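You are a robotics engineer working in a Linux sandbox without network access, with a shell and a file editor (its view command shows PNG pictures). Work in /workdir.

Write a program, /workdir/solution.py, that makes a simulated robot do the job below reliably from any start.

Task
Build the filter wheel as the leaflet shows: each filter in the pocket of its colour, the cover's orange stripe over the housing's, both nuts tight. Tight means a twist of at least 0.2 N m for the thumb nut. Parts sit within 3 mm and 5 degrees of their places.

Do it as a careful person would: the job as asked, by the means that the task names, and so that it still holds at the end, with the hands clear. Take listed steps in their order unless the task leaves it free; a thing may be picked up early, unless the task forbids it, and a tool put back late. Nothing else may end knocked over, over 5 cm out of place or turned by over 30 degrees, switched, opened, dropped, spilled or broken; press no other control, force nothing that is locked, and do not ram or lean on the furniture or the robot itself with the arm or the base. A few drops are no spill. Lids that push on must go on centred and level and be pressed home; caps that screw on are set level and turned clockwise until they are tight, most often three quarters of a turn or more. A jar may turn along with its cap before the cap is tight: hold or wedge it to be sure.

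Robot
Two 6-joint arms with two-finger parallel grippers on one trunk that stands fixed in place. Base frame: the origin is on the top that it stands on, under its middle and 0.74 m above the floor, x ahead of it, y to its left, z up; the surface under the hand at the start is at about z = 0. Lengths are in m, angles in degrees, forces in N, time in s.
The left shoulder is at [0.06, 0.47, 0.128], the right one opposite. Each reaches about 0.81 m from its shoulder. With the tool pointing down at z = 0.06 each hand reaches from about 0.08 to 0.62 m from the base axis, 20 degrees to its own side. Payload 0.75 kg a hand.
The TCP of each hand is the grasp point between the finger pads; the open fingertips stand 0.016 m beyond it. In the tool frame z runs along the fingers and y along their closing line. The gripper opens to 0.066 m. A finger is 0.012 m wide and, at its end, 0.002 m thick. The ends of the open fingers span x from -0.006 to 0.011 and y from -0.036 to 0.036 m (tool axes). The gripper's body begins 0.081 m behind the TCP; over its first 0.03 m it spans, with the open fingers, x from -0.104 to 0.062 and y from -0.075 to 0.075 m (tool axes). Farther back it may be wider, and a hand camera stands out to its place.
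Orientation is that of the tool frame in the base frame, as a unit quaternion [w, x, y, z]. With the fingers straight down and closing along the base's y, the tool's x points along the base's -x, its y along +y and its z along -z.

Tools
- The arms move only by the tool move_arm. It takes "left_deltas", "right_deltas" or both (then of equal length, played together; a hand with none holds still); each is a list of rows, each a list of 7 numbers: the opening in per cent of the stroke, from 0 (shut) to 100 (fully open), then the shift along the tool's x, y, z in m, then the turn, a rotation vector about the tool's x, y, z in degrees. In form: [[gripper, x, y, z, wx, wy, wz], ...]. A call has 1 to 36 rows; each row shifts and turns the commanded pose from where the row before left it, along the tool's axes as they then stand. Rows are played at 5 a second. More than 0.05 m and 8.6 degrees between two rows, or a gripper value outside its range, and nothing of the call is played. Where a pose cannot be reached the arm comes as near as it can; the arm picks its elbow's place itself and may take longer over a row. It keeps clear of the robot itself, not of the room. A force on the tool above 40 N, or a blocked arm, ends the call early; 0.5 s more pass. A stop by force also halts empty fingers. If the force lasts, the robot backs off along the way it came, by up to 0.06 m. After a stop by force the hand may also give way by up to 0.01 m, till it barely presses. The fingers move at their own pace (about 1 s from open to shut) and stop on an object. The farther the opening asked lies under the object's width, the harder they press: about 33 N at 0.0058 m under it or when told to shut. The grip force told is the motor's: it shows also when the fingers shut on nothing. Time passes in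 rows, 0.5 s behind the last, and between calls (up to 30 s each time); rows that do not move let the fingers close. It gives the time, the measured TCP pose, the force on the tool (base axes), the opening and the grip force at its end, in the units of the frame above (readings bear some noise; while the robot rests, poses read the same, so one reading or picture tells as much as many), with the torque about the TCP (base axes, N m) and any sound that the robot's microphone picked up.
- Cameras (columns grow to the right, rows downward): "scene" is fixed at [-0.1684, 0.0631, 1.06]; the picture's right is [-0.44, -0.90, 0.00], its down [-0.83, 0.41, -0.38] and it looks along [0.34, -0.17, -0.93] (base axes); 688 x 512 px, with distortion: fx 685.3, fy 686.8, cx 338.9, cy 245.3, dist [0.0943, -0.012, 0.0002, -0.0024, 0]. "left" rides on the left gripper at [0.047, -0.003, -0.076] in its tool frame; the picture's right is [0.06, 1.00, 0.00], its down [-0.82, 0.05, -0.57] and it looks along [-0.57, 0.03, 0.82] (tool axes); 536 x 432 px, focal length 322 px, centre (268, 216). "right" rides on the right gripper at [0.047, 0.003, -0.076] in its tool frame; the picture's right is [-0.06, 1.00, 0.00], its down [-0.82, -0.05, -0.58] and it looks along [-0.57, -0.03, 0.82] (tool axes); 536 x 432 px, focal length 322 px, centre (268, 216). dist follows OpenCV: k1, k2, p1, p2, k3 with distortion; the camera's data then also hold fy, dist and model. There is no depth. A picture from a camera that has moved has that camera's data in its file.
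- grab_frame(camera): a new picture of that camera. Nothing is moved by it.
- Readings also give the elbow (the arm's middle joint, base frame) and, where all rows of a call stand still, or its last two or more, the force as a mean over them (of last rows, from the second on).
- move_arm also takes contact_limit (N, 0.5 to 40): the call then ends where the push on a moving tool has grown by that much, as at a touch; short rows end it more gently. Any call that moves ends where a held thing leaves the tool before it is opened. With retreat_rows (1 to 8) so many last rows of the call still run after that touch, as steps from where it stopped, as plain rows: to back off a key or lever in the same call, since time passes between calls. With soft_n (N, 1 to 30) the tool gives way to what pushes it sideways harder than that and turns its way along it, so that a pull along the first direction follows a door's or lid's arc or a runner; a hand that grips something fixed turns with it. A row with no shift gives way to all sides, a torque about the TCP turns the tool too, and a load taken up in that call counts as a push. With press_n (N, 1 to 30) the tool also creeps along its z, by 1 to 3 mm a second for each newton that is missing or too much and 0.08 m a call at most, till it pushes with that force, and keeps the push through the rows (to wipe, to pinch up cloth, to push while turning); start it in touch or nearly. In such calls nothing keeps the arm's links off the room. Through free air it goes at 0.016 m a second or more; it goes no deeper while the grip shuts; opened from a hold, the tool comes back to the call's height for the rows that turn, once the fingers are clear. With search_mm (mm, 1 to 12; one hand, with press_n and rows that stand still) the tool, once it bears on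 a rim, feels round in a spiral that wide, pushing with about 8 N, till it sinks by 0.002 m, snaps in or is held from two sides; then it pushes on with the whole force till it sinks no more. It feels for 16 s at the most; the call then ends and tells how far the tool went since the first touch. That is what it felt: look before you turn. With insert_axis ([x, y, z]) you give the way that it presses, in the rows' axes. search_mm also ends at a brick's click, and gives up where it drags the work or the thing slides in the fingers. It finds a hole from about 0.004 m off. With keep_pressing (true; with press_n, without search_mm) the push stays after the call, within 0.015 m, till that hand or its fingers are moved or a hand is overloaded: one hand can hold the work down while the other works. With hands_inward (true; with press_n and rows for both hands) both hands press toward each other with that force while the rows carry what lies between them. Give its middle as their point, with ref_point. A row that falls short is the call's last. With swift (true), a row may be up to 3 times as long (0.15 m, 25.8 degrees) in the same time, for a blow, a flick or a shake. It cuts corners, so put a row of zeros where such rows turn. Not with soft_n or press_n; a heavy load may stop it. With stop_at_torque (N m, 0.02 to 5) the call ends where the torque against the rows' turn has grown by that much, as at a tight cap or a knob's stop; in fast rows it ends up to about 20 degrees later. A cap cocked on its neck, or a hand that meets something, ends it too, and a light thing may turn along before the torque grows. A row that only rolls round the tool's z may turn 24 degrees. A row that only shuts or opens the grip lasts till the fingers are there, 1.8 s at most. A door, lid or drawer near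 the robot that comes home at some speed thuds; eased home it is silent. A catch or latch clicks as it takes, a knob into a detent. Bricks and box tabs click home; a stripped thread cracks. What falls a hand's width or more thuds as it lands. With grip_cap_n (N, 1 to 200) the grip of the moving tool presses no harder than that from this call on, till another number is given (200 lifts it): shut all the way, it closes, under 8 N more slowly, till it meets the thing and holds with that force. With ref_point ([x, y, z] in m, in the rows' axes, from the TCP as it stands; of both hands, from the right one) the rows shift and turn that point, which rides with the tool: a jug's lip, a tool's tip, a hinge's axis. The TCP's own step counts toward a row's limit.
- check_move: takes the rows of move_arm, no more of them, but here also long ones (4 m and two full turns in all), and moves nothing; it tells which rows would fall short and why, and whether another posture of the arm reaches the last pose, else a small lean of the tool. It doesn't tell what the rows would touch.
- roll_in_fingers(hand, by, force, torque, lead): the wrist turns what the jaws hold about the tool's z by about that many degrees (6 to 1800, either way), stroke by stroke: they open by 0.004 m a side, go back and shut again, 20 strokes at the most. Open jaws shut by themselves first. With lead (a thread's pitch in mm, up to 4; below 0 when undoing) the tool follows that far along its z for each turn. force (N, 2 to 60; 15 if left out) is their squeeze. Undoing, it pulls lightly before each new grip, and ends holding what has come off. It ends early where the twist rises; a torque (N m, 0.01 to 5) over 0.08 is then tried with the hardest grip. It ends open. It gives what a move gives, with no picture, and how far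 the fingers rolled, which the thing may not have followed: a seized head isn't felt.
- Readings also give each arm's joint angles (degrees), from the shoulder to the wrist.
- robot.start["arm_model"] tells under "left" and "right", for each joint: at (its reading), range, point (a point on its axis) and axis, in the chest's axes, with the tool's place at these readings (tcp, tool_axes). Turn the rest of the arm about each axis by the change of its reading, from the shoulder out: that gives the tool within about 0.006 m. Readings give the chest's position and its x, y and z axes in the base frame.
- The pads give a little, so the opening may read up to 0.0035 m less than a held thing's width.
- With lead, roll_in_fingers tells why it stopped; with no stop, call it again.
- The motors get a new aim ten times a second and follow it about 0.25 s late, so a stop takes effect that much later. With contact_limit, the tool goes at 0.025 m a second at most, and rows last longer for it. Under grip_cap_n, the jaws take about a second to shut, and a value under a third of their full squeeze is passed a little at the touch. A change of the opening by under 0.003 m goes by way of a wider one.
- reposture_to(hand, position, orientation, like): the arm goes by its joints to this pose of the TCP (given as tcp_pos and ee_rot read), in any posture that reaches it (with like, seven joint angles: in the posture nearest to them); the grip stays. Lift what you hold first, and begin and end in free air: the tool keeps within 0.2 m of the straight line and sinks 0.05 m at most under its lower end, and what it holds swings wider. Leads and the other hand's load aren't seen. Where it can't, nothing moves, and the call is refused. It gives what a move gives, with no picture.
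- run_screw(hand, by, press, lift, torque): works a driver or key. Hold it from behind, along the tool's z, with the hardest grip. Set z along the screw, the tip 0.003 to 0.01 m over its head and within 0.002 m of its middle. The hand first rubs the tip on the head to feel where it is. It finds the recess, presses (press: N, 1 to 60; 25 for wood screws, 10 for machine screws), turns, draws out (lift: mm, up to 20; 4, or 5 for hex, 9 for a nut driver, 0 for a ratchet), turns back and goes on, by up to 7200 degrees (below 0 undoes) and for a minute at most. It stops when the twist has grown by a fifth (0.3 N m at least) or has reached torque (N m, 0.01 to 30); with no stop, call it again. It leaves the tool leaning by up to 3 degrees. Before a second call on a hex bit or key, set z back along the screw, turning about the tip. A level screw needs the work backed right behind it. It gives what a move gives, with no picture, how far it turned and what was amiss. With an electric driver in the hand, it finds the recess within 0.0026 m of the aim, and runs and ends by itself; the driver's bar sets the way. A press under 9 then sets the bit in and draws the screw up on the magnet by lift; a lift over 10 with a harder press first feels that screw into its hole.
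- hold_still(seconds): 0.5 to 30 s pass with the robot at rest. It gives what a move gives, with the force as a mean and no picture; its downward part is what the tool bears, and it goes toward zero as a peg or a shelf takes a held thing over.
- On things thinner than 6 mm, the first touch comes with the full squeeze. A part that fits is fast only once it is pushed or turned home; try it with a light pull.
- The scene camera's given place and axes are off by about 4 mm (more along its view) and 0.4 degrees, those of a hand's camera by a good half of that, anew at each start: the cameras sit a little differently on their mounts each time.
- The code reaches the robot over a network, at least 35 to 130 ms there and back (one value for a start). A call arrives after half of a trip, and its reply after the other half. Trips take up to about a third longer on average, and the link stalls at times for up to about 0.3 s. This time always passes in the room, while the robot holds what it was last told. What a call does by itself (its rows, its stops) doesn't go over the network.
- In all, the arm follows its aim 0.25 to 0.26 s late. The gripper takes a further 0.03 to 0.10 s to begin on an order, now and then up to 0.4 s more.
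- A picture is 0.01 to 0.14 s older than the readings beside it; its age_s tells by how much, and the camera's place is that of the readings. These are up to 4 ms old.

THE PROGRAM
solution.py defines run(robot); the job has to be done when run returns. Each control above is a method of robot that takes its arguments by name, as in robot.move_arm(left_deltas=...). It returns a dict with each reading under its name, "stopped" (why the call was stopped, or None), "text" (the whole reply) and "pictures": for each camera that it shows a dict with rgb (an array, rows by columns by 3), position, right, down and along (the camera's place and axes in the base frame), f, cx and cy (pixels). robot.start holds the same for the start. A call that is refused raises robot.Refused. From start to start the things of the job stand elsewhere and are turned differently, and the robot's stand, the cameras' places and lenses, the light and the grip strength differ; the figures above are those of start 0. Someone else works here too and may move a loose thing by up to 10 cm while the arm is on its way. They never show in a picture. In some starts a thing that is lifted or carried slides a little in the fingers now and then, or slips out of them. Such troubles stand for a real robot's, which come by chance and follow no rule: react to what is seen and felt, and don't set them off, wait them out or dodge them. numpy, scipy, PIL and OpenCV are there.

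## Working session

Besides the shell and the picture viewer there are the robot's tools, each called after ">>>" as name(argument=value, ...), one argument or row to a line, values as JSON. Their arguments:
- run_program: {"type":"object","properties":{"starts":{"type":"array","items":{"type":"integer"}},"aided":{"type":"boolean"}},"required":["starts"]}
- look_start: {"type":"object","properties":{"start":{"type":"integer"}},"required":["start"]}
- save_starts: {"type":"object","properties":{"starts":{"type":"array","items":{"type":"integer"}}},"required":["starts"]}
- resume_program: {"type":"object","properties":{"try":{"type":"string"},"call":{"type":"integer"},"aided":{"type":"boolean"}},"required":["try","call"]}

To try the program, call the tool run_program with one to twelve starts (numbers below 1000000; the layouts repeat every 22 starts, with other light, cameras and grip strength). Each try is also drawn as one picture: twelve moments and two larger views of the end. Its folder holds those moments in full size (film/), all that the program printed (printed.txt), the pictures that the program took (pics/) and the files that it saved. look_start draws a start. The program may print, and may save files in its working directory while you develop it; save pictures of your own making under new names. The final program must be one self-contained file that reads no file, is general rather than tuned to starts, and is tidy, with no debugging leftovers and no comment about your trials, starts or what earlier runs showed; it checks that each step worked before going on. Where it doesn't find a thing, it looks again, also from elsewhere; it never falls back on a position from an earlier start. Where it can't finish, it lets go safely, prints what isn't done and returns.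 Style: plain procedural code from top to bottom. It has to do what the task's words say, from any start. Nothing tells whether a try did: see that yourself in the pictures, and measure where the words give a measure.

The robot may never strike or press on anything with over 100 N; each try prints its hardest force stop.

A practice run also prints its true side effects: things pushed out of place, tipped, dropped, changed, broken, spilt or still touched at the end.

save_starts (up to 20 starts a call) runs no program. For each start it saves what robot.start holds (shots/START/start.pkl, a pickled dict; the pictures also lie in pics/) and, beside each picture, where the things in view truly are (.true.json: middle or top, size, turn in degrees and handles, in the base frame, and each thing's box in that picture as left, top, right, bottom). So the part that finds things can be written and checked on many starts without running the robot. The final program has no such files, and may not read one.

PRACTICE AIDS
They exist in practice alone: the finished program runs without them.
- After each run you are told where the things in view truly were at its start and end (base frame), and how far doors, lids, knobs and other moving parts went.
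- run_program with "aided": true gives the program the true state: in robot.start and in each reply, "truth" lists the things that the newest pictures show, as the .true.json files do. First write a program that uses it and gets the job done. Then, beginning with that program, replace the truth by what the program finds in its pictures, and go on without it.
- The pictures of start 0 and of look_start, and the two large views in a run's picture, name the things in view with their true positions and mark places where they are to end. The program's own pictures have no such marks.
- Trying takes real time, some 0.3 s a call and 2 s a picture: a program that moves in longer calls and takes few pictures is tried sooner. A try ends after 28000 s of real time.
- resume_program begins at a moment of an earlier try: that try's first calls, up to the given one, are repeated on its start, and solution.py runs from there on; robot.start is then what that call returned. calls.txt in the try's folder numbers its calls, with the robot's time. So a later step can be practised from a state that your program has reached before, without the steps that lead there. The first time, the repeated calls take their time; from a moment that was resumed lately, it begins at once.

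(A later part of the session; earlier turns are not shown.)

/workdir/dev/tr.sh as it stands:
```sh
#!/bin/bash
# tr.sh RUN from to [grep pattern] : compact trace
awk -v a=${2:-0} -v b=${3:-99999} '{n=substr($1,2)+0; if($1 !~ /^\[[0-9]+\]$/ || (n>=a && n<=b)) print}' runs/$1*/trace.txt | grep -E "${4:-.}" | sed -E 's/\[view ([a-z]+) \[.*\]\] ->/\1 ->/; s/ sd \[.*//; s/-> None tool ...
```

```bash
cd /workdir; echo 1108; W=230 dev/tr.sh 020_start1108 215 500 'install|tighten|roll|regrip|False|sits_well|>  ' | tail -70
```

```text
1108
[234] set_down [left <235.0 -2.2 14.6 y-147.7 t0.1> False] -> True 
[237] fit sits_well n=93 share=0.93 at [234.91 -1.59 14.58] yaw=-147.7 tilt=0.1 moved [-0.15 -0.05 -0.22] [0. 0.06 0. ]
[237] sits_well [view green <235.0 -2.2 14.6 y-147.7 t0.1>] -> <234.9 -1.6 14.6 y-147.7 t0.1> 
[237] install [green <235.0 -2.2 14.6 y-147.7 t0.1>] -> left 
[237] ## install [blue <239.3 47.5 14.6 y138.8 t0.3>] t=443.1
[242] pick_up [blue grip(right cost=0.2 yaw=40 lean=0 from=<287.7 -278.8 0.0 y-0.0 t0.0> seat=<239.3 47.5 14.6 y138.8 t0.3>)] -> False 
[271] set_down [right <239.3 47.5 14.6 y138.8 t0.3> False] -> True 
[274] fit sits_well n=94 share=0.94 at [238.04 44.79 14.33] yaw=138.8 tilt=0.1 moved [-0.44 0.28 -0.2 ] [-0.01 0.12 0. ]
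[274] sits_well [view blue <239.3 47.5 14.6 y138.8 t0.3>] -> <238.0 44.8 14.3 y138.8 t0.1> 
[274] install [blue <239.3 47.5 14.6 y138.8 t0.3>] -> right 
[274] ## install [purple <285.4 58.8 14.6 y69.9 t0.3>] t=503.9
[278] pick_up [purple grip(right cost=19.3 yaw=50 lean=-8 from=<426.4 1.1 0.0 y-0.0 t0.0> seat=<285.4 58.8 14.6 y69.9 t0.3>)] -> False 
[305] set_down [left <285.4 58.8 14.6 y69.9 t0.3> False] -> True 
[308] fit sits_well n=99 share=0.99 at [284.96 58.43 13.81] yaw=69.9 tilt=0.2 moved [-0.57 0.19 -0.22] [0.08 0.17 0. ]
[308] sits_well [view purple <285.4 58.8 14.6 y69.9 t0.3>] -> <285.0 58.4 13.8 y69.9 t0.2> 
[308] install [purple <285.4 58.8 14.6 y69.9 t0.3>] -> left 
[311] fit sits_well n=68 share=0.79 at [312.36 18.7 14.58] yaw=-3.3 tilt=0.1 moved [-0.24 0.12 -0.07] [ 0.12 -0.06 0. ]
[311] sits_well [view red <312.0 17.4 13.8 y-3.3 t0.2>] -> <312.4 18.7 14.6 y-3.3 t0.1> 
[311] fit sits_well n=98 share=0.98 at [280.92 -19.06 14.36] yaw=-75.2 tilt=0.0 moved [-0.71 -0.28 -0.08] [0.05 0.01 0. ]
[311] sits_well [view yellow <281.4 -19.7 14.4 y-75.2 t0.3>] -> <280.9 -19.1 14.4 y-75.2 t0.0> 
[311] fit sits_well n=94 share=0.94 at [235.43 -1.29 14.15] yaw=-147.2 tilt=0.2 moved [-0.34 -0.38 -0.15] [-0.15 0.06 0. ]
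[311] sits_well [view green <235.4 -1.8 14.3 y-147.2 t0.3>] -> <235.4 -1.3 14.2 y-147.2 t0.2> 
[311] fit sits_well n=87 share=0.87 at [238.32 47.43 14.34] yaw=140.8 tilt=0.1 moved [-0.19 -0.08 -0.14] [-0.11 -0.01 0. ]
[311] sits_well [view blue <238.1 47.5 14.5 y140.8 t0.3>] -> <238.3 47.4 14.3 y140.8 t0.1> 
[311] fit sits_well n=95 share=0.95 at [285.41 60. 14.61] yaw=68.8 tilt=0.0 moved [-0.25 0.38 -0.12] [ 0.02 -0.05 0. ]
[311] sits_well [view purple <285.9 60.1 14.7 y68.8 t0.3>] -> <285.4 60.0 14.6 y68.8 t0.0> 
[311] ## install [cover <270.4 20.2 32.0 y-0.2 t0.0>] t=573.1
[316] pick_up [cover grip(right cost=1.6 yaw=270 lean=0 from=<411.8 -197.9 0.0 y89.6 t0.0> seat=<270.4 20.2 32.0 y-0.2 t0.0>)] -> False 
[343] set_down [right <270.4 20.2 32.0 y-0.2 t0.0> False] -> True 
[346] fit sits_well n=138 share=0.96 at [270.54 20.13 31.77] yaw=-0.2 tilt=0.4 moved [ 0.12 -0.03 -0.23] [ 0.07 -0.42 0.03]
[346] sits_well [view cover <270.4 20.2 32.0 y-0.2 t0.0>] -> <270.5 20.1 31.8 y-0.2 t0.4> 
[346] install [cover <270.4 20.2 32.0 y-0.2 t0.0>] -> right 
[346] ## install [nut <330.2 -40.1 43.4 y134.8 t0.0>] t=643.7
[350] pick_up [nut grip(right cost=16.4 yaw=20 lean=8 from=<91.5 11.6 0.0 y-0.0 t0.0> seat=<330.2 -40.1 43.4 y134.8 t0.0>)] -> False 
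[377] set_down [left <330.2 -40.1 43.4 y89.8 t0.0> False] -> True 
[380] fit sits_well n=93 share=0.88 at [330.37 -39.29 42.02] yaw=89.8 tilt=3.9 moved [ 0.79 -0.18 -1.38] [-0.28 -3.86 0.02]
[380] sits_well [view nut <330.2 -40.1 43.4 y89.8 t0.0>] -> <330.4 -39.3 42.0 y89.8 t3.9> 
[380] install [nut <330.2 -40.1 43.4 y134.8 t0.0>] -> left 
[380] ## tighten [left <330.2 -40.1 43.4 y134.8 t0.0>] t=705.6
[387] regrip [left <330.2 -40.1 43.4 y-0.0 t0.0>] -> True tool<330.8 -41.4 61.1 y92.9 t0.3> op=24.7 F=[6.8, -11.9, 5.3] Tz=0.03
[388] roll [left 280 10] -> True tool<331.7 -40.0 59.9 y173.6 t0.4> op=24.7 F=[-7.4, 16.2, 0.9] Tz=0.05
[395] regrip [left <330.2 -40.1 42.6 y-0.0 t0.0>] -> True tool<330.3 -37.9 53.1 y92.8 t0.8> op=23.2 F=[-6.2, 12.2, 0.0] Tz=0.05
[396] roll [left 280 10] -> True tool<328.6 -39.7 52.3 y173.2 t0.5> op=23.2 F=[-2.7, 6.7, 0.1] Tz=0.04
[408] regrip [left <330.2 -40.1 41.8 y-0.0 t0.0>] -> True tool<330.3 -40.1 59.7 y93.0 t0.2> op=24.5 F=[5.0, -6.9, 2.4] Tz=-0.05
[409] roll [left 280 10] -> True tool<330.5 -40.0 58.6 y173.2 t0.4> op=24.5 F=[-0.9, 0.6, -0.2] Tz=0.0
[415] shift_up [left -16.88] -> False tool<328.4 -38.8 58.0 y93.3 t0.9> op=40.5 F=[9.7, -17.9, 1.5] Tz=0.0
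[416] regrip [left <330.2 -40.1 41.1 y-0.0 t0.0>] -> True tool<330.4 -37.6 58.6 y93.2 t0.8> op=24.8 F=[-2.8, 4.8, 0.5] Tz=0.03
[417] roll [left 280 10] -> True tool<329.4 -39.7 58.0 y173.7 t0.3> op=24.5 F=[9.1, -16.6, -0.6] Tz=0.04
[424] regrip [left <330.2 -40.1 40.3 y-0.0 t0.0>] -> True tool<330.6 -39.2 61.4 y93.1 t0.3> op=24.9 F=[5.1, -8.4, 5.3] Tz=-0.03
[425] roll [left 280 10] -> True tool<329.7 -39.9 60.4 y173.4 t0.2> op=25.0 F=[6.8, -13.2, 7.4] Tz=0.08
[431] regrip [left <330.2 -40.1 39.5 y-0.0 t0.0>] -> True tool<330.4 -40.1 55.4 y93.0 t0.6> op=24.9 F=[7.0, -11.2, 2.4] Tz=0.0
[432] roll [left 280 10] -> True tool<330.2 -40.0 54.4 y173.4 t0.4> op=24.9 F=[-1.5, 4.2, -0.2] Tz=0.04
[445] shift_up [left -21.59] -> False tool<330.3 -39.4 82.9 y93.2 t0.1> op=40.0 F=[-11.1, 18.1, -3.2] Tz=-0.02
[446] regrip [left <330.2 -40.1 38.7 y-0.0 t0.0>] -> False tool<330.3 -39.6 82.6 y93.2 t0.1> op=0.0 F=[-9.9, 18.3, -3.1] Tz=-0.01
[448] shift_up [left 60 10] -> False tool<330.0 -39.0 114.3 y93.6 t0.1> op=39.8 F=[-3.3, 6.8, -0.2] Tz=0.0
[448] tighten [left <330.2 -40.1 43.4 y134.8 t0.0>] -> False 
```

```bash
cd /workdir; for r in runs/020*; do b=$(basename $r); echo "== $b"; W=200 dev/tr.sh $b 24 2000 'pick_up.*False|set_down.*False$|set_down.*-> False|-> None $|settle.*False|put_back|> move_arm|> right|> left|handover|regrip.*False|shift_up.*False|REFUSED' | grep -v -E 'calibrate|survey' | head -${N:-24}; done | cut -c1-170 | head -150
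```

```text
== 020_start1100
[48] install [disc <230.3 19.6 12.0 y0.2 t0.0>] -> left 
[70] install [red <272.1 19.9 14.4 y-0.1 t0.2>] -> right 
[95] install [yellow <243.4 -20.9 13.9 y-71.2 t0.2>] -> right 
[117] install [green <196.1 -4.6 14.8 y-143.7 t0.1>] -> left 
[165] install [blue <196.7 44.3 14.4 y144.3 t0.1>] -> right 
[189] install [purple <244.5 59.4 14.1 y71.4 t0.2>] -> left 
[214] install [cover <230.3 19.6 32.0 y0.2 t0.0>] -> right 
[236] sits_well [view nut <290.4 -40.3 43.4 y-179.8 t0.0>] -> None 
[291] set_down [left <290.4 -40.3 43.4 y-179.8 t0.0> False] -> False 
[291] ## put_back [left] t=576.3
[303] put_back [left] -> None 
[328] > move_arm stopped in row 8 (left hand): the force on the tool changed by as much as was asked; the commanded pose now lies on the row's line, as far along as the t
[328] shift_up [left -21.54 3] -> False tool<289.7 -42.9 74.0 y-179.7 t12.3> op=24.5 F=[1.2, -4.4, 3.7] Tz=0.06 held=[-1.61 -0.26 16.46] part<291.6 -43.5 57.6 y-179.9 t1.
[349] set_down [left <290.4 -40.3 43.4 y-179.8 t0.0> False] -> False 
[349] ## put_back [left] t=674.3
[361] put_back [left] -> None 
[388] > move_arm stopped in row 7 (left hand): the force on the tool changed by as much as was asked; the commanded pose now lies on the row's line, as far along as the t
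[388] shift_up [left -19.92 3] -> False tool<286.1 -43.8 73.8 y180.0 t19.2> op=24.6 F=[0.5, 2.6, 0.3] Tz=-0.03 held=[ 0.69 -0.01 16.07] part<292.0 -44.3 58.8 y179.7 t1.8>
[397] > move_arm stopped in row 7 (left hand): the force on the tool changed by as much as was asked; the commanded pose now lies on the row's line, as far along as the t
[397] shift_up [left -20.39 3] -> False tool<285.6 -40.0 73.1 y-178.9 t20.4> op=24.5 F=[0.4, -0.3, 2.1] Tz=-0.02 held=[ 0.39 -0.1 16.02] part<291.5 -40.2 58.2 y-179.7 t1.
[411] > move_arm stopped in row 7 (left hand): the force on the tool changed by as much as was asked; the commanded pose now lies on the row's line, as far along as the t
[411] shift_up [left -20.95 3] -> False tool<286.8 -44.9 73.8 y-179.4 t19.7> op=24.4 F=[0.4, -2.3, 2.6] Tz=0.02 held=[ 0.97 -0.07 15.09] part<292.8 -45.3 59.9 y179.7 t1.8
[413] set_down [left <290.4 -40.3 43.4 y-179.8 t0.0> False] -> False 
[413] ## put_back [left] t=783.3
== 020_start1101
[41] > move_arm stopped in row 12 (left hand): the force on the tool changed by as much as was asked; the commanded pose now lies on the row's line, as far along as the t
[41] shift_up [left -35.23 3] -> False tool<276.7 -34.6 50.2 y-50.7 t0.8> op=29.0 F=[-1.1, 1.7, -0.6] Tz=-0.01 held=[ 1.47 0.16 25.64] part<275.6 -33.3 24.5 y0.1 t0.4>
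[55] install [disc <274.4 -32.3 12.0 y0.0 t0.0>] -> left 
[81] install [red <316.3 -31.5 14.2 y0.0 t0.2>] -> right 
[103] install [yellow <288.2 -72.8 15.1 y-70.7 t0.2>] -> right 
[125] install [green <240.9 -57.3 15.4 y-143.2 t0.1>] -> left 
[147] install [blue <240.1 -7.9 14.0 y145.6 t0.4>] -> right 
[174] install [purple <287.5 7.7 15.2 y73.5 t0.3>] -> left 
[200] install [cover <274.4 -32.3 32.0 y0.0 t0.0>] -> right 
[221] install [nut <334.4 -92.3 43.4 y135.0 t0.0>] -> right 
[280] > move_arm stopped in row 24 (right hand): the torque grew by the amount asked; the commanded pose is now the measured one | clock: 575.5 / stopped in row 24 (right
[310] install [nut <214.4 27.7 43.4 y-45.0 t0.0>] -> left 
[364] > move_arm stopped in row 23 (left hand): the torque grew by the amount asked; the commanded pose is now the measured one | clock: 760.4 / stopped in row 23 (left h
== 020_start1103
[47] install [disc <268.0 -29.1 12.0 y0.1 t0.0>] -> left 
[75] install [red <310.7 -28.4 15.0 y0.3 t0.2>] -> right 
[101] install [yellow <278.6 -70.2 14.8 y-75.1 t0.2>] -> right 
[106] pick_up [green grip(left cost=0.2 yaw=320 lean=0 from=<202.8 347.8 0.0 y-0.0 t0.0> seat=<232.0 -51.1 14.8 y-149.0 t0.1>)] -> False 
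[137] install [green <232.0 -51.1 14.8 y-149.0 t0.1>] -> left 
[171] install [blue <237.3 -1.9 14.6 y139.2 t0.2>] -> right 
[201] install [purple <282.5 10.3 14.9 y70.5 t0.3>] -> left 
[235] install [cover <268.0 -29.1 32.0 y0.1 t0.0>] -> right 
[262] install [nut <328.1 -89.0 43.4 y135.1 t0.0>] -> right 
[333] > move_arm stopped in row 23 (right hand): the torque grew by the amount asked; the commanded pose is now the measured one | clock: 677.2 / stopped in row 23 (right
[345] pick_up [nut grip(left cost=0.0 yaw=310 lean=0 from=<226.7 278.0 0.0 y-0.0 t0.0> seat=<207.9 30.8 43.4 y-44.9 t0.0>)] -> False 
[374] install [nut <207.9 30.8 43.4 y-44.9 t0.0>] -> left 
[440] > move_arm stopped in row 24 (left hand): the torque grew by the amount asked; the commanded pose is now the measured one | clock: 911.8 / stopped in row 24 (left h
== 020_start1104
[53] install [disc <276.2 65.3 12.0 y0.1 t0.0>] -> left 
[74] install [red <318.0 65.5 14.5 y0.1 t0.3>] -> left 
[95] install [yellow <289.9 26.2 14.2 y-69.5 t0.3>] -> left 
[118] install [green <242.7 39.8 14.0 y-141.6 t0.3>] -> left 
[145] install [blue <241.2 88.7 14.7 y146.8 t0.2>] -> right 
[171] install [purple <292.1 103.7 15.6 y67.9 t0.3>] -> left 
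[197] > move_arm stopped in row 12 (right hand): the force on the tool changed by as much as was asked; the commanded pose now lies on the row's line, as far along as the
[197] shift_up [right -33.17 3] -> False tool<317.2 61.9 58.8 y-88.7 t7.4> op=35.5 F=[7.0, 12.2, 3.5] Tz=0.04 held=[ 1.33 -41.97 27.32] part<275.0 65.7 32.1 y0.6 t0.1>
[201] install [cover <276.2 65.3 32.0 y0.1 t0.0>] -> right 
[226] install [nut <336.2 5.3 43.4 y135.1 t0.0>] -> left 
[286] > move_arm stopped in row 24 (left hand): the torque grew by the amount asked; the commanded pose is now the measured one | clock: 571.4 / stopped in row 24 (left h
[303] > move_arm stopped in row 3 (left hand): the torque grew by the amount asked; the commanded pose is now the measured one | clock: 594.5 / stopped in row 3 (left han
[323] > move_arm stopped in row 3 (left hand): the torque grew by the amount asked; the commanded pose is now the measured one | clock: 621.5 / stopped in row 3 (left han
[354] install [nut <216.1 125.2 43.4 y-44.9 t0.0>] -> left 
[418] > move_arm stopped in row 25 (left hand): the torque grew by the amount asked; the commanded pose is now the measured one | clock: 835.1 / stopped in row 25 (left h
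== 020_start1105
[28] pick_up [disc grip(left cost=0.5 yaw=40 lean=0 from=<378.0 133.5 0.0 y-176.0 t0.0> seat=<276.3 -33.0 12.0 y-0.7 t0.0>)] -> False 
[52] install [disc <276.3 -33.0 12.0 y-0.7 t0.0>] -> left 
[75] install [red <318.3 -33.4 14.2 y-0.5 t0.2>] -> right 
[97] install [yellow <285.4 -75.2 14.5 y-77.6 t0.3>] -> right 
[120] install [green <239.4 -54.5 14.7 y-149.7 t0.0>] -> left 
[134] > right hand out of reach, row 1 (row 1: the arm would meet the robot's body; short by 0.004 m and 0.0 degrees)
[134] shift_up [right -25.68] -> False tool<100.6 -350.0 49.8 y79.7 t0.2> op=42.0 F=[0.3, -0.1, 4.2] Tz=0.05
[135] pick_up [blue grip(right cost=13.5 yaw=80 lean=0 from=<106.1 -340.2 0.0 y-0.0 t0.0> seat=<245.4 -5.2 14.2 y138.8 t0.1>)] -> False 
[170] install [blue <245.4 -5.2 14.2 y138.8 t0.1>] -> right 
[194] install [purple <292.3 6.0 14.3 y69.0 t0.2>] -> left 
[201] pick_up [cover grip(right cost=0.6 yaw=0 lean=0 from=<363.9 -340.5 0.0 y-174.9 t0.0> seat=<276.3 -33.0 32.0 y-0.7 t0.0>)] -> False 
[227] install [cover <276.3 -33.0 32.0 y-0.7 t0.0>] -> right 
[249] install [nut <335.6 -93.7 43.4 y134.3 t0.0>] -> right 
[304] > move_arm stopped in row 23 (right hand): the torque grew by the amount asked; the commanded pose is now the measured one | clock: 588.5 / stopped in row 23 (right
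[331] install [nut <217.0 27.7 43.4 y-45.7 t0.0>] -> left 
[388] > move_arm stopped in row 24 (left hand): the torque grew by the amount asked; the commanded pose is now the measured one | clock: 770.9 / stopped in row 24 (left h
== 020_start1106
[48] install [disc <284.0 -28.5 12.0 y0.1 t0.0>] -> left 
[73] install [red <326.6 -27.2 14.4 y0.7 t0.4>] -> right 
[93] install [yellow <297.0 -68.5 15.4 y-71.5 t0.4>] -> right 
[121] install [green <248.3 -51.4 15.1 y-146.7 t0.1>] -> left 
[144] install [blue <252.5 -2.6 13.8 y141.7 t0.2>] -> right 
[171] sits_well [view purple <300.6 10.9 14.9 y69.1 t0.4>] -> None 
[197] install [purple <300.6 10.9 14.9 y69.1 t0.4>] -> right 
[222] install [cover <284.0 -28.5 32.0 y0.1 t0.0>] -> right 
[229] best_fit nut -> None 
[229] best_fit nut -> None 
[229] pick_up [nut grip(right cost=0.3 yaw=90 lean=0 from=<157.2 -56.7 0.0 y-0.0 t0.0> seat=<344.0 -88.4 43.4 y135.1 t0.0>)] -> False 
[233] best_fit nut -> None 
[233] best_fit nut -> None 
[233] pick_up [nut grip(right cost=0.5 yaw=0 lean=0 from=<164.6 -65.1 -0.2 y-0.0 t0.1> seat=<344.0 -88.4 43.4 y135.1 t0.0>)] -> False 
[258] install [nut <344.0 -88.4 43.4 y135.1 t0.0>] -> left 
[268] settle left False calls 9 goal [344.04 -88.43 83.2 ] miss [-34.95 15.84 8.65] [-0.01 0.37 -0.05]
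[270] regrip [left <344.0 -88.4 43.4 y-0.0 t0.0>] -> False tool<325.1 -54.5 56.2 y92.1 t0.5> op=0.1 F=[6.8, -13.5, 1.6] Tz=-0.01
[272] > left hand out of reach, row 3 (row 3: the arm is stretched; short by 0.011 m and 0.0 degrees)
[272] shift_up [left 60 10] -> False tool<324.4 -53.6 84.0 y92.1 t0.3> op=40.0 F=[-2.9, 5.8, 0.2] Tz=0.03
== 020_start1107
[36] > move_arm stopped in row 7 (left hand): the held thing left the tool; the commanded pose is now the measured one | clock: 92.6 / stopped in row 7 (left hand): the h
[36] set_down [left <274.0 -29.4 12.0 y0.1 t0.0> False] -> False 
[36] ## put_back [left] t=92.6
[38] put_back [left] -> None 
[62] > move_arm stopped in row 12 (left hand): the force on the tool changed by as much as was asked; the commanded pose now lies on the row's line, as far along as the t
[62] shift_up [left -35.13 3] -> False tool<276.8 -33.1 51.6 y-61.7 t0.6> op=29.0 F=[1.1, -3.3, 0.6] Tz=-0.01 held=[ 1.8 0.07 27.3 ] part<275.9 -31.8 24.3 y0.2 t1.2>
[74] install [disc <274.0 -29.4 12.0 y0.1 t0.0>] -> left 
[99] install [red <316.5 -29.0 14.7 y-0.1 t0.2>] -> right 
[122] install [yellow <284.4 -70.4 14.1 y-74.4 t0.1>] -> right 
[150] install [green <238.6 -52.7 14.8 y-146.1 t0.3>] -> left 
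[172] install [blue <241.2 -3.6 14.1 y142.1 t0.4>] -> right 
[198] install [purple <289.0 9.6 15.3 y69.5 t0.3>] -> left 
[227] install [cover <274.0 -29.4 32.0 y0.1 t0.0>] -> right 
[257] install [nut <334.0 -89.3 43.4 y135.1 t0.0>] -> right 
[313] > move_arm stopped in row 24 (right hand): the torque grew by the amount asked; the commanded pose is now the measured one | clock: 637.8 / stopped in row 24 (right
[342] install [nut <213.9 30.5 43.4 y-44.9 t0.0>] -> left 
[401] > move_arm stopped in row 23 (left hand): the torque grew by the amount asked; the commanded pose is now the measured one | clock: 825.9 / stopped in row 23 (left h
[419] > move_arm stopped in row 2 (left hand): the torque grew by the amount asked; the commanded pose is now the measured one | clock: 849.7 / stopped in row 2 (left han
== 020_start1108
[47] install [disc <270.4 20.2 12.0 y-0.2 t0.0>] -> left 
[52] pick_up [red grip(right cost=0.2 yaw=30 lean=0 from=<247.0 -348.1 0.0 y-0.0 t0.0> seat=<311.9 19.4 14.4 y-2.1 t0.1>)] -> False 
[87] install [red <311.9 19.4 14.4 y-2.1 t0.1>] -> right 
[91] pick_up [yellow grip(right cost=0.7 yaw=90 lean=0 from=<64.7 -181.8 0.0 y-0.0 t0.0> seat=<281.8 -20.6 14.5 y-73.5 t0.2>)] -> False 
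[129] install [yellow <281.8 -20.6 14.5 y-73.5 t0.2>] -> right 
[134] pick_up [green grip(left cost=17.0 yaw=50 lean=8 from=<29.9 93.0 0.0 y-0.0 t0.0> seat=<235.0 -2.2 14.6 y-147.7 t0.1>)] -> False 
[203] set_down [left <235.0 -2.2 14.6 y-147.7 t0.1> False] -> False 
[203] ## put_back [left] t=386.8
[213] put_back [left] -> None 
[237] install [green <235.0 -2.2 14.6 y-147.7 t0.1>] -> left 
[242] pick_up [blue grip(right cost=0.2 yaw=40 lean=0 from=<287.7 -278.8 0.0 y-0.0 t0.0> seat=<239.3 47.5 14.6 y138.8 t0.3>)] -> False 
[274] install [blue <239.3 47.5 14.6 y138.8 t0.3>] -> right 
[278] pick_up [purple grip(right cost=19.3 yaw=50 lean=-8 from=<426.4 1.1 0.0 y-0.0 t0.0> seat=<285.4 58.8 14.6 y69.9 t0.3>)] -> False 
[308] install [purple <285.4 58.8 14.6 y69.9 t0.3>] -> left 
[316] pick_up [cover grip(right cost=1.6 yaw=270 lean=0 from=<411.8 -197.9 0.0 y89.6 t0.0> seat=<270.4 20.2 32.0 y-0.2 t0.0>)] -> False 
[346] install [cover <270.4 20.2 32.0 y-0.2 t0.0>] -> right 
[350] pick_up [nut grip(right cost=16.4 yaw=20 lean=8 from=<91.5 11.6 0.0 y-0.0 t0.0> seat=<330.2 -40.1 43.4 y134.8 t0.0>)] -> False 
[380] install [nut <330.2 -40.1 43.4 y134.8 t0.0>] -> left 
[415] > move_arm stopped in row 5 (left hand): the force on the tool changed by as much as was asked; the commanded pose now lies on the row's line, as far along as the t
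[415] shift_up [left -16.88] -> False tool<328.4 -38.8 58.0 y93.3 t0.9> op=40.5 F=[9.7, -17.9, 1.5] Tz=0.0
[445] > move_arm stopped in row 2 (left hand): the force on the tool changed by as much as was asked; the commanded pose now lies on the row's line, as far along as the t
[445] shift_up [left -21.59] -> False tool<330.3 -39.4 82.9 y93.2 t0.1> op=40.0 F=[-11.1, 18.1, -3.2] Tz=-0.02
[446] regrip [left <330.2 -40.1 38.7 y-0.0 t0.0>] -> False tool<330.3 -39.6 82.6 y93.2 t0.1> op=0.0 F=[-9.9, 18.3, -3.1] Tz=-0.01
[448] > left hand out of reach, row 4 (row 4: the arm is stretched; short by 0.008 m and 0.0 degrees)
```

```bash
cd /workdir; W=215 dev/tr.sh 020_start1100 214 300 | grep -v within | head -70
```

```text
[214] fit sits_well n=186 share=0.80 at [230.23 19.33 31.26] yaw=0.2 tilt=0.5 moved [-0.04 -0.25 -0.74] [ 0.12 -0.44 0.04]
[214] sits_well [view cover <230.3 19.6 32.0 y0.2 t0.0>] -> <230.2 19.3 31.3 y0.2 t0.5> 
[214] install [cover <230.3 19.6 32.0 y0.2 t0.0>] -> right 
[214] ## install [nut <290.4 -40.3 43.4 y135.2 t0.0>] t=437.7
[217] choose_grip [[526 items]] -> grip(left cost=6.3 yaw=290 lean=0 from=<151.8 181.5 0.0 y-0.0 t0.0> seat=<290.4 -40.3 43.4 y-179.8 t0.0>) 
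[219] best_fit nut -> fit<149.2 182.3 0.4 y-0.0 t0.1> n=92 s=0.82 
[221] settle left True calls 2 goal [149.2 182.35 47.25] miss [ 0.41 -1.1 0.56] [-0.19 -0.01 0.08]
[222] best_fit nut -> fit<148.9 182.2 -0.1 y-70.0 t0.2> n=104 s=0.93 
[223] settle left True calls 1 goal [148.93 182.25 46.74] miss [ 0.24 -0.84 -0.42] [ 0.17 -0.01 -0.07]
[224] shift_up [left -25.42] -> True tool<148.3 181.9 21.9 y-69.7 t0.2> op=40.0 F=[0.7, -0.7, 4.4] Tz=0.05
[225] set_opening [left 0] tool<147.8 182.5 20.0 y-69.7 t0.2> op=24.5 F=[0.4, 0.5, 1.4] Tz=0.02
[226] shift_up [left 50 10] -> True tool<146.5 187.3 61.6 y-69.7 t1.9> op=24.5 F=[1.2, 0.1, -7.8] Tz=-0.03 held=[-0.74 0.94 20.1 ] part<147.4 187.5 41.5 y-70.0 t1.4>
[226] pick_up [nut grip(left cost=6.3 yaw=290 lean=0 from=<151.8 181.5 0.0 y-0.0 t0.0> seat=<290.4 -40.3 43.4 y-179.8 t0.0>)] -> True 
[229] settle left True calls 2 goal [291.01 -39.32 80.5 ] miss [ 0.29 -0.68 1.35] [ 0.11 -0.04 -0.39]
[230] best_fit nut -> fit<290.7 -38.7 59.2 y-179.5 t0.2> n=70 s=0.90 
[230] check_load [left] -> view tool<291.3 -38.6 79.2 y-179.2 t0.4> op=24.5 F=[1.0, -4.0, 2.8] Tz=0.03 held=[-0.79 0.07 19.9 ] part<290.7 -38.7 59.2 y-179.5 t0.2>
[231] settle left True calls 1 goal [291.04 -40.26 80.31] miss [-0.48 -0.11 0.55] [ 0.13 -0.05 0.1 ]
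[232] shift_up [left -19.95 3] -> True tool<290.9 -40.4 62.8 y-179.6 t0.6> op=24.5 F=[1.1, 0.5, 7.3] Tz=-0.04 held=[-0.79 0.07 19.9 ] part<290.3 -40.4 42.9 y-179.8 t0.1>
[233] best_fit nut -> fit<290.3 -40.4 42.8 y-179.8 t0.7> n=71 s=0.91 
[233] check_load [left] -> view tool<290.9 -40.4 62.8 y-179.6 t0.6> op=24.5 F=[1.1, 0.5, 7.3] Tz=-0.04 held=[-0.76 0.09 20.04] part<290.3 -40.4 42.8 y-179.8 t0.7>
[233] set_down [left <290.4 -40.3 43.4 y-179.8 t0.0> False] -> True 
[234] set_opening [left 40.20] tool<291.0 -40.5 62.8 y-179.6 t0.6> op=40.7 F=[2.6, -6.0, 1.6] Tz=0.0 held=[-0.76 0.09 20.04] part<290.4 -40.4 42.7 y-179.8 t0.7>
[235] shift_up [left 60 10] -> True tool<290.3 -39.5 116.2 y-179.4 t0.8> op=40.7 F=[-8.0, 20.8, -4.9] Tz=0.04
[236] fit sits_well n=92 share=0.84 at [289.8 -41.07 42.8 ] yaw=-179.7 tilt=6.2 moved [ 0.63 0.81 -0.6 ] [ 3.05 -5.43 -0.01]
[236] sits_well [view nut <290.4 -40.3 43.4 y-179.8 t0.0>] -> None 
[238] choose_grip [[605 items]] -> grip(left cost=25.8 yaw=60 lean=8 from=<22.7 88.4 0.0 y-0.0 t0.0> seat=<290.4 -40.3 43.4 y-179.8 t0.0>) 
[241] best_fit nut -> fit<19.5 88.6 0.9 y0.0 t0.3> n=94 s=0.85 
[243] settle left True calls 2 goal [20.65 90.51 47.58] miss [-0.29 0.33 -0.78] [-0.22 -0.34 -0.18]
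[244] best_fit nut -> fit<19.5 88.7 0.8 y60.0 t0.1> n=90 s=0.82 
[245] settle left True calls 1 goal [20.58 90.66 47.47] miss [ 0.61 -0.39 0.32] [ 0.16 0.05 -0.01]
[246] shift_up [left -24.76] -> True tool<20.2 90.5 22.9 y60.3 t8.1> op=40.6 F=[0.1, -2.5, 4.7] Tz=-0.07
[247] set_opening [left 0] tool<20.2 91.2 21.5 y60.3 t7.8> op=24.8 F=[0.3, 2.5, 3.2] Tz=0.01
[248] shift_up [left 50 10] -> True tool<20.4 95.6 60.0 y60.3 t6.2> op=24.8 F=[1.2, 0.4, -7.3] Tz=0.03 held=[-0.3 -0.5 20.87] part<19.6 93.8 39.2 y60.0 t2.0>
[248] pick_up [nut grip(left cost=25.8 yaw=60 lean=8 from=<22.7 88.4 0.0 y-0.0 t0.0> seat=<290.4 -40.3 43.4 y-179.8 t0.0>)] -> True 
[253] settle left True calls 3 goal [287.85 -40.82 81.11] miss [ 0.45 -0.82 -0.81] [-0.16 0.09 0.06]
[254] best_fit nut -> fit<290.0 -40.0 60.7 y-179.9 t1.9> n=58 s=0.70 
[254] check_load [left] -> view tool<288.2 -40.0 82.0 y-179.6 t8.0> op=24.8 F=[0.7, -4.1, 4.2] Tz=0.02 held=[-1.17 -0.04 21.35] part<290.0 -40.0 60.7 y-179.9 t1.9>
[255] settle left True calls 1 goal [287.92 -40.2 81.64] miss [ 0.04 -0.38 0.54] [ 0.17 -0.02 -0.03]
[256] shift_up [left -19.97 3] -> True tool<289.6 -41.6 74.1 y-179.6 t10.5> op=24.9 F=[2.8, -4.1, 16.2] Tz=0.04 held=[-1.17 -0.04 21.35] part<292.3 -41.9 52.9 y-179.9 t0.9>
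[257] best_fit nut -> fit<289.2 -42.5 55.6 y-179.8 t8.3> n=62 s=0.74 
[257] check_load [left] -> view tool<289.6 -41.6 74.1 y-179.6 t10.5> op=24.9 F=[2.8, -4.1, 16.2] Tz=0.04 held=[-3.67 0.56 18.08] part<289.2 -42.5 55.6 y-179.8 t8.3>
[258] shift_up [left 25.00 10] -> True tool<287.2 -38.5 79.7 y-179.3 t9.6> op=24.4 F=[-5.1, 16.5, -3.7] Tz=-0.04 held=[-3.67 0.56 18.08] part<286.7 -38.9 61.2 y-179.5 t8.8>
[260] settle left True calls 2 goal [288.27 -40.38 78.73] miss [ 0.35 -0.26 -0.53] [-0.26 -0.11 0.03]
[261] best_fit nut -> fit<292.5 -39.4 63.5 y-179.7 t7.0> n=63 s=0.82 
[261] check_load [left] -> view tool<288.4 -40.1 79.4 y-179.4 t18.2> op=24.4 F=[0.1, -2.1, 3.5] Tz=0.05 held=[-1.06 -0.15 16.37] part<292.5 -39.4 63.5 y-179.7 t7.0>
[267] settle left True calls 6 goal [288.13 -40.12 76.64] miss [ 0.51 0.57 -1.6 ] [-0. 0.12 0.16]
[268] shift_up [left -22.19 3] -> True tool<289.3 -42.9 74.0 y-179.9 t13.0> op=24.4 F=[0.9, -2.2, 21.4] Tz=0.07 held=[-1.06 -0.15 16.37] part<291.9 -43.5 57.8 y179.7 t1.8>
[269] best_fit nut -> fit<290.8 -43.6 57.2 y179.7 t3.6> n=58 s=0.72 
[269] check_load [left] -> view tool<289.3 -42.9 74.0 y-179.9 t13.0> op=24.4 F=[0.9, -2.2, 21.4] Tz=0.07 held=[-2.18 -0.14 16.72] part<290.8 -43.6 57.2 y179.7 t3.6>
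[270] shift_up [left 25.00 10] -> True tool<286.5 -38.2 74.9 y-179.4 t11.7> op=24.4 F=[-6.1, 17.4, -2.0] Tz=-0.06 held=[-2.18 -0.14 16.72] part<287.7 -38.2 58.1 y-179.8 t4.1>
[271] settle left True calls 1 goal [287.97 -40.2 77.09] miss [ 0.01 -0.93 0.94] [ 0.04 -0.01 -0.13]
[272] best_fit nut -> fit<290.7 -39.1 59.3 y-179.7 t1.2> n=56 s=0.71 
[272] check_load [left] -> view tool<288.2 -39.3 76.2 y-179.4 t15.8> op=24.4 F=[-0.4, -2.2, 3.6] Tz=0.1 held=[-2.22 -0.38 16.93] part<290.7 -39.1 59.3 y-179.7 t1.2>
[273] settle left True calls 1 goal [288.53 -39.22 77.31] miss [ 0.18 0.34 -0.63] [0.1 0.09 0.03]
[274] shift_up [left -21.17 3] -> True tool<289.9 -42.6 73.6 y-179.8 t16.8> op=24.4 F=[-0.5, -4.0, 20.2] Tz=0.11 held=[-2.22 -0.38 16.93] part<292.6 -43.1 56.7 y179.9 t1.5>
[275] best_fit nut -> fit<293.1 -42.8 57.8 y179.9 t1.7> n=62 s=0.79 
[275] check_load [left] -> view tool<289.9 -42.6 73.6 y-179.8 t16.8> op=24.4 F=[-0.5, -4.0, 20.2] Tz=0.11 held=[-1.43 -0.62 16.07] part<293.1 -42.8 57.8 y179.9 t1.7>
[276] shift_up [left 25.00 10] -> True tool<286.6 -37.4 75.1 y-179.3 t15.4> op=24.4 F=[-4.9, 15.3, -2.7] Tz=-0.06 held=[-1.43 -0.62 16.07] part<289.5 -37.1 59.2 y-179.6 t1.6>
[277] settle left True calls 1 goal [287.71 -40.13 76.31] miss [-0.64 0.38 -0.11] [ 0.04 -0. 0.09]
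[278] best_fit nut -> fit<289.0 -41.5 59.6 y-179.9 t4.1> n=62 s=0.74 
[278] check_load [left] -> view tool<287.1 -40.5 76.3 y-179.5 t15.0> op=24.4 F=[1.6, -3.3, 5.2] Tz=0.03 held=[-2.38 0.24 16.63] part<289.0 -41.5 59.6 y-179.9 t4.1>
[282] settle left True calls 4 goal [286.75 -40.22 76.98] miss [ 0.33 0.55 -0.47] [-0.13 0.39 -0.19]
[283] shift_up [left -21.06 3] -> True tool<288.4 -43.4 73.7 y-179.9 t18.4> op=24.4 F=[0.1, -1.2, 18.6] Tz=0.12 held=[-2.38 0.24 16.63] part<291.4 -43.8 57.1 y179.8 t1.6>
[284] best_fit nut -> fit<291.6 -43.4 58.6 y179.8 t0.5> n=68 s=0.86 
[284] check_load [left] -> view tool<288.4 -43.4 73.7 y-179.9 t18.4> op=24.4 F=[0.1, -1.2, 18.6] Tz=0.12 held=[-1.73 -0.14 15.35] part<291.6 -43.4 58.6 y179.8 t0.5>
[285] shift_up [left 25.00 10] -> True tool<283.9 -38.1 74.5 y-179.6 t17.1> op=24.4 F=[-4.9, 15.0, -3.0] Tz=-0.1 held=[-1.73 -0.14 15.35] part<286.7 -37.6 59.3 y-179.9 t2.6>
[286] settle left True calls 1 goal [287.11 -40.27 75.49] miss [ 0.58 -0.23 -0.58] [0.09 0.04 0.08]
[287] best_fit nut -> fit<290.8 -40.4 61.2 y-179.9 t1.1> n=59 s=0.76 
[287] check_load [left] -> view tool<287.5 -40.0 76.2 y-179.6 t18.9> op=24.4 F=[0.6, -1.7, 3.1] Tz=0.08 held=[-1.74 0.23 15.33] part<290.8 -40.4 61.2 y-179.9 t1.1>
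[288] settle left True calls 1 goal [287.61 -41.09 75.47] miss [ 0.01 -0.47 0.45] [-0.24 0.07 0.07]
```

```bash
cd /workdir; W=200 dev/tr.sh 020_start1108 129 215 | grep -v -E 'within|best_fit' | sed -E 's/ Tz=[-0-9.]+//' | head -60
```

```text
[129] fit disc_in n=123 share=0.97 at [270.52 20.22 11.88] yaw=-3.7 tilt=0.1 moved [0.32 0.24 0.14] [-0.1 0.01 1.4 ]
[129] fit sits_well n=98 share=0.98 at [280.55 -20. 14.3 ] yaw=-73.5 tilt=0.2 moved [-0.56 -0.17 -0.24] [-0.03 0.2 0. ]
[129] sits_well [view yellow <281.8 -20.6 14.5 y-73.5 t0.2>] -> <280.6 -20.0 14.3 y-73.5 t0.2> 
[129] install [yellow <281.8 -20.6 14.5 y-73.5 t0.2>] -> right 
[129] ## install [green <235.0 -2.2 14.6 y-147.7 t0.1>] t=255.2
[132] choose_grip [[324 items]] -> grip(left cost=17.0 yaw=50 lean=8 from=<29.9 93.0 0.0 y-0.0 t0.0> seat=<235.0 -2.2 14.6 y-147.7 t0.1>) 
[134] pick_up [green grip(left cost=17.0 yaw=50 lean=8 from=<29.9 93.0 0.0 y-0.0 t0.0> seat=<235.0 -2.2 14.6 y-147.7 t0.1>)] -> False 
[137] choose_grip [[291 items]] -> grip(left cost=19.6 yaw=110 lean=8 from=<15.9 101.1 0.1 y0.0 t0.2> seat=<235.0 -2.2 14.6 y-147.7 t0.1>) 
[143] settle left True calls 3 goal [ 14.29 104.27 49.31] miss [ 1.3 -0.6 1.51] [ 0.19 -0.11 0.25]
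[145] settle left True calls 1 goal [ 14.18 104.65 49.1 ] miss [-0.4 -0.44 0.13] [ 0.09 0.01 -0.01]
[146] shift_up [left -24.82] -> True tool<12.8 105.0 24.3 y109.9 t7.9> op=41.9 F=[-0.2, -1.2, 3.3]
[147] set_opening [left 0] tool<12.6 104.7 23.8 y109.9 t8.0> op=26.6 F=[-0.4, -0.8, 5.4]
[148] shift_up [left 50 10] -> True tool<15.3 110.2 62.7 y110.5 t6.8> op=26.6 F=[0.4, -0.9, -6.2] held=[ 2.02 -1.54 24.01] part<18.7 106.3 39.1 y110.6 t1.7>
[148] pick_up [green grip(left cost=19.6 yaw=110 lean=8 from=<15.9 101.1 0.1 y0.0 t0.2> seat=<235.0 -2.2 14.6 y-147.7 t0.1>)] -> True 
[153] settle left True calls 4 goal [231.24 -6.32 58.05] miss [-0.1 -0.53 -1.77] [-0.01 0.08 0.2 ]
[154] check_load [left] -> view tool<230.7 -6.1 59.8 y-148.0 t8.2> op=26.6 F=[1.1, -1.8, 4.9] held=[-1.22 0.19 25.66] part<232.9 -5.0 34.2 y-147.8 t7.7>
[154] fit disc_in n=145 share=1.00 at [270.45 20.41 11.82] yaw=-3.8 tilt=0.1 moved [-0.09 0.19 -0.07] [-0.17 -0.11 -0.1 ]
[159] settle left True calls 5 goal [229.93 -5.03 59.52] miss [0.52 0.14 1.18] [-0.16 -0.04 0.04]
[160] shift_up [left -22.50 3] -> True tool<228.0 -5.8 38.4 y-148.2 t15.8> op=26.6 F=[0.3, -3.3, 3.1] held=[-1.22 0.19 25.66] part<232.9 -2.8 13.3 y-148.0 t0.2>
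[161] check_load [left] -> view tool<228.0 -5.8 38.4 y-148.2 t15.8> op=26.6 F=[0.3, -3.3, 3.1] held=[ 1.86 -0.21 23.83] part<234.8 -1.2 15.9 y-147.9 t7.4>
[162] shift_up [left 28.00 10] -> True tool<228.5 -0.7 48.0 y-147.6 t16.6> op=26.6 F=[-0.3, -1.3, -5.3] held=[ 1.86 -0.21 23.83] part<235.1 4.8 25.7 y-147.3 t8.6>
[163] settle left True calls 1 goal [230.29 -4.67 57.81] miss [ 0.48 -0.2 -1.88] [-0.32 0.07 -0.17]
[164] check_load [left] -> view tool<230.3 -4.4 59.7 y-147.8 t8.6> op=26.6 F=[1.2, -2.5, 3.3] held=[ 2.05 -0.1 23.81] part<235.3 -1.7 36.5 y-147.6 t1.1>
[164] fit disc_in n=135 share=0.99 at [270.88 20.1 11.95] yaw=-5.3 tilt=0.2 moved [ 0.45 -0.27 0.13] [-0.05 -0.04 -1.52]
[166] settle left True calls 2 goal [230.25 -4.04 57.94] miss [ 0.24 -0.28 0.39] [-0.28 0.1 -0.08]
[167] shift_up [left -23.15 3] -> True tool<229.7 -3.3 36.6 y-148.0 t7.7> op=26.6 F=[0.5, -0.8, 6.4] held=[ 2.05 -0.1 23.81] part<234.3 -0.7 13.3 y-147.8 t0.4>
[168] check_load [left] -> view tool<229.7 -3.3 36.6 y-148.0 t7.7> op=26.6 F=[0.5, -0.8, 6.4] held=[-1.58 0.44 25.72] part<231.7 -3.0 10.9 y-147.7 t9.6>
[169] shift_up [left 28.00 10] -> True tool<228.6 1.8 45.4 y-147.6 t8.5> op=26.6 F=[0.5, 0.6, -5.3] held=[-1.58 0.44 25.72] part<230.4 3.1 19.8 y-147.4 t8.5>
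[171] settle left True calls 2 goal [229.77 -4.66 59.69] miss [-0.74 0.81 0.91] [-0.22 -0.3 -0.1 ]
[172] check_load [left] -> view tool<229.8 -5.6 58.6 y-147.7 t16.7> op=26.6 F=[1.1, -1.9, 3.7] held=[ 1.38 -0.09 24.2 ] part<236.5 -0.7 35.8 y-147.6 t7.4>
[172] fit disc_in n=143 share=0.98 at [270.56 19.82 11.8 ] yaw=-5.2 tilt=0.2 moved [-0.29 -0.31 -0.15] [-0.05 0.01 0.16]
[175] settle left True calls 3 goal [229.89 -3.45 58.15] miss [ 0.22 0.06 -0.56] [-0.16 0.03 -0.09]
[176] shift_up [left -24.09 3] -> True tool<229.5 -3.9 37.0 y-147.8 t9.2> op=26.6 F=[2.3, -5.8, 9.6] held=[ 1.38 -0.09 24.2 ] part<234.1 -1.4 13.4 y-147.7 t0.6>
[177] check_load [left] -> view tool<229.5 -3.9 37.0 y-147.8 t9.2> op=26.6 F=[2.3, -5.8, 9.6] held=[-1.5 0.37 25.71] part<232.1 -3.2 11.4 y-147.7 t7.8>
[178] shift_up [left 28.00 10] -> True tool<228.8 0.6 46.4 y-147.7 t10.0> op=26.6 F=[-0.5, 1.4, -4.8] held=[-1.5 0.37 25.71] part<231.3 2.3 20.8 y-147.6 t6.8>
[179] settle left True calls 1 goal [229.53 -4.99 59.56] miss [ 0.36 0.37 -0.52] [-0.07 0.07 0.31]
[180] check_load [left] -> view tool<229.9 -5.2 60.2 y-148.0 t16.8> op=26.6 F=[-0.2, 1.3, 3.2] held=[ 1.55 -0.09 24.11] part<236.8 -0.3 37.5 y-147.9 t8.0>
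[180] fit disc_in n=142 share=0.98 at [270.85 19.77 11.92] yaw=-5.3 tilt=0.3 moved [ 0.29 -0.02 0.12] [-0.07 -0.02 -0.13]
[185] settle left True calls 5 goal [229.37 -4.94 58.22] miss [0.09 0.06 0.38] [-0.06 -0.08 0.06]
[186] shift_up [left -23.13 3] -> True tool<229.5 -4.9 37.1 y-147.9 t8.9> op=26.6 F=[1.1, -2.0, 4.8] held=[ 1.55 -0.09 24.11] part<233.9 -2.1 13.5 y-147.9 t0.2>
[187] check_load [left] -> view tool<229.5 -4.9 37.1 y-147.9 t8.9> op=26.6 F=[1.1, -2.0, 4.8] held=[-2.03 0.41 25.88] part<231.4 -4.3 11.2 y-147.7 t9.4>
[188] shift_up [left 28.00 10] -> True tool<228.3 0.7 45.2 y-147.5 t9.8> op=26.6 F=[0.8, -1.5, -5.7] held=[-2.03 0.41 25.88] part<230.1 2.2 19.3 y-147.3 t8.5>
[191] settle left True calls 3 goal [229.66 -5.11 59.88] miss [ 0.25 -0.3 0.75] [-0.1 -0.19 0.01]
[192] check_load [left] -> view tool<229.9 -4.6 59.2 y-147.7 t18.0> op=26.6 F=[0.9, -2.2, 4.3] held=[ 1.3 -0.18 24.26] part<236.9 0.7 36.6 y-147.6 t8.6>
[192] fit disc_in n=141 share=0.96 at [270.63 19.73 12.34] yaw=-5.4 tilt=0.3 moved [-0.21 -0.06 0.42] [ 0.02 0.04 -0.08]
[200] settle left True calls 8 goal [230.79 -4.86 58.79] miss [ 0.81 -0.38 -1.25] [ 0.16 0.07 -0.1 ]
[201] shift_up [left -24.87 3] -> True tool<229.0 -4.5 37.0 y-148.0 t9.5> op=26.6 F=[0.4, -3.9, 5.7] held=[ 1.3 -0.18 24.26] part<233.5 -1.8 13.3 y-147.9 t0.1>
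[202] check_load [left] -> view tool<229.0 -4.5 37.0 y-148.0 t9.5> op=26.6 F=[0.4, -3.9, 5.7] held=[-1.8 0.07 25.74] part<231.3 -3.5 11.3 y-147.9 t8.2>
[203] shift_up [left 28.00 10] -> True tool<227.8 1.7 45.4 y-147.5 t10.3> op=26.6 F=[-0.4, -0.8, -6.2] held=[-1.8 0.07 25.74] part<229.9 3.7 19.7 y-147.5 t7.5>
[203] set_down [left <235.0 -2.2 14.6 y-147.7 t0.1> False] -> False 
[203] ## put_back [left] t=386.8
[207] settle left True calls 3 goal [ 13.68 105.9 45.08] miss [-0.19 0.66 -1.11] [ 0.22 -0.07 -0.25]
[208] check_load [left] -> view tool<12.9 106.2 46.1 y110.3 t17.6> op=26.6 F=[-0.4, -0.6, 3.2] held=[ 2.11 -0.02 23.97] part<16.2 97.6 23.9 y110.3 t10.0>
[209] settle left True calls 1 goal [ 14.05 105.13 43.48] miss [-0.13 -0.35 -1.37] [0.17 0.21 0.27]
[210] shift_up [left -24.85 3] -> True tool<12.5 103.5 23.7 y109.6 t8.2> op=26.6 F=[1.0, 1.6, 15.7] held=[ 2.11 -0.02 23.97] part<14.2 98.3 0.2 y109.7 t0.7>
[211] check_load [left] -> view tool<12.5 103.5 23.7 y109.6 t8.2> op=26.6 F=[1.0, 1.6, 15.7] held=[-1.14 1.02 25.91] part<12.3 100.7 -2.1 y109.9 t8.3>
[211] set_down [left <15.8 100.2 0.0 y110.0 t0.0> True] -> True 
[212] set_opening [left 42.20] tool<12.5 103.2 23.8 y109.6 t8.3> op=42.5 F=[1.0, 0.2, 0.8] held=[-1.14 1.02 25.91] part<12.2 100.3 -2.0 y109.9 t8.2>
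[213] shift_up [left 60 10] -> True tool<14.2 110.0 68.5 y110.0 t6.3> op=42.5 F=[0.8, -0.7, -6.3]
[213] put_back [left] -> None 
```

```bash
cd /workdir; W=200 dev/tr.sh 020_start1106 160 182 | grep -v -E 'within' | sed -E 's/ Tz=[-0-9.]+//' | head -40; for s in 1101 1103 1104 1105 1107; do echo $s; dev/tr.sh 020_start$s 200 600 'roll.*(False|3 1.50)' | sed -E 's/.*(roll \[[a-z]+ [0-9]+).* y([-0-9.]+) t.*op=([0-9.]+).*Tz=(.*)/\2:\4/' | tr '\n' ' '; echo; done
```

```text
[161] settle left True calls 2 goal [302.11 13.73 58.58] miss [-0.67 0.96 -1.14] [0.06 0.25 0.03]
[162] best_fit purple -> fit<300.4 11.6 35.9 y69.1 t0.5> n=99 s=0.99 
[162] check_load [left] -> view tool<301.4 14.7 59.7 y69.6 t0.4> op=26.0 F=[0.1, -1.1, 3.3] held=[ 3.14 0.04 23.86] part<300.4 11.6 35.9 y69.1 t0.5>
[162] fit disc_in n=86 share=0.96 at [283.98 -28.55 12.07] yaw=-2.9 tilt=0.1 moved [-1.64 -0.3 0.01] [0.13 0.37 0.04]
[166] settle left True calls 4 goal [300.06 13.94 58.7 ] miss [-0.34 -0.45 -0.24] [-0.06 -0.31 0.26]
[167] shift_up [left -23.72 3] -> True tool<300.5 14.2 36.8 y69.5 t0.4> op=26.0 F=[1.0, -4.5, 10.5] held=[ 3.14 0.04 23.86] part<299.3 11.1 13.0 y69.0 t0.4>
[168] best_fit purple -> fit<299.3 11.2 12.9 y69.0 t0.6> n=99 s=0.99 
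[168] check_load [left] -> view tool<300.5 14.2 36.8 y69.5 t0.4> op=26.0 F=[1.0, -4.5, 10.5] held=[ 3.02 0.08 23.91] part<299.3 11.2 12.9 y69.0 t0.6>
[168] set_down [left <300.6 10.9 14.9 y69.1 t0.4> False] -> True 
[169] set_opening [left 42.20] tool<300.6 13.8 35.1 y69.5 t0.7> op=42.1 F=[-0.5, 2.0, 5.2] held=[ 3.02 0.08 23.91] part<299.5 10.7 11.2 y69.0 t0.4>
[170] shift_up [left 60 10] -> True tool<297.2 16.1 76.4 y69.5 t1.5> op=42.2 F=[0.6, 0.2, -5.5]
[171] fit disc_in n=46 share=0.47 at [284. -28.55 11.79] yaw=-0.8 tilt=0.2 moved [ 0.02 0.01 -0.28] [0.06 0.08 2.04]
[171] fit sits_well n=39 share=0.39 at [298.66 10.61 14.92] yaw=69.1 tilt=0.1 moved [-0.16 0.23 0.05] [-0.05 0. -0. ]
[171] sits_well [view purple <300.6 10.9 14.9 y69.1 t0.4>] -> None 
[174] choose_grip [[302 items]] -> grip(right cost=39.3 yaw=80 lean=0 from=<300.6 10.9 14.9 y69.1 t0.4> seat=<300.6 10.9 14.9 y69.1 t0.4>) 
[176] best_fit purple -> fit<296.8 11.7 14.6 y69.1 t0.3> n=130 s=0.89 
[179] settle right True calls 3 goal [297.2 14.16 63.86] miss [ 0.82 0.47 -0.16] [-0.01 0.28 -0.03]
[180] best_fit purple -> fit<297.0 11.2 14.2 y80.0 t0.2> n=143 s=0.98 
[181] settle right True calls 1 goal [297.47 13.67 63.54] miss [-0.75 0.4 0.8 ] [-0.06 -0. -0.14]
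[182] shift_up [right -24.20] -> True tool<296.9 14.5 41.0 y79.8 t0.1> op=42.4 F=[1.3, 1.5, 3.5]
1101
-18.8:-0.24 -18.8:0.19 -21.7:0.2 -24.4:0.23 -27.4:0.28 -29.8:0.37 -137.4:-0.12 -137.3:0.21 -140.5:0.2 -144.0:0.13 -146.7:0.15 -149.2:0.24 -152.0:0.26 -154.8:0.28 -157.8:0.28 
1103
-13.4:-0.26 -13.3:0.21 -15.9:0.31 -18.9:0.31 -21.5:0.32 -24.4:0.37 -144.2:-0.17 -144.2:0.19 -146.6:0.32 -149.7:0.31 -152.8:0.26 -156.4:0.21 -159.0:0.19 -161.5:0.35 
1104
-137.8:-0.16 -138.2:0.26 -141.0:0.29 -144.2:0.27 -147.1:0.22 -150.2:0.21 -153.7:0.14 -156.6:0.16 -159.3:0.14 -161.9:0.24 84.5:-0.26 84.3:0.1 81.6:0.16 79.0:0.3 76.5:0.27 73.1:0.27 70.3:0.28 67.0:0.17 63.4:0.21 60.4:0.15 92.0:-0.1 91.5:0.27 88.0:0.16 85.0:0.17 82.1:0.11 79.4:0.21 76.8:0.28 74.2:0.33 70.9:0.3 -150.4:-0.14 -151.0:0.18 -154.0:0.3 -157.0:0.21 -159.8:0.25 -162.9:0.22 -165.7:0.27 -168.6:0.28 -171.2:0.35 
1105
-13.9:-0.2 -13.8:0.18 -16.3:0.24 -18.9:0.28 -21.8:0.34 -147.4:-0.22 -147.4:0.2 -149.8:0.29 -152.7:0.32 -155.4:0.36 
1107
-15.9:-0.23 -16.7:0.12 -19.3:0.25 -22.0:0.27 -24.6:0.33 -27.6:0.37 -131.2:-0.17 -131.2:0.21 -133.9:0.24 -136.7:0.3 -139.8:0.29 -143.1:0.26 -146.3:0.18 -149.6:0.16 -152.7:0.13 -155.3:0.19 81.9:-0.18 81.2:0.1 78.6:0.21 75.6:0.21 72.8:0.26 70.1:0.31 67.3:0.29 64.2:0.3 61.6:0.4 
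```

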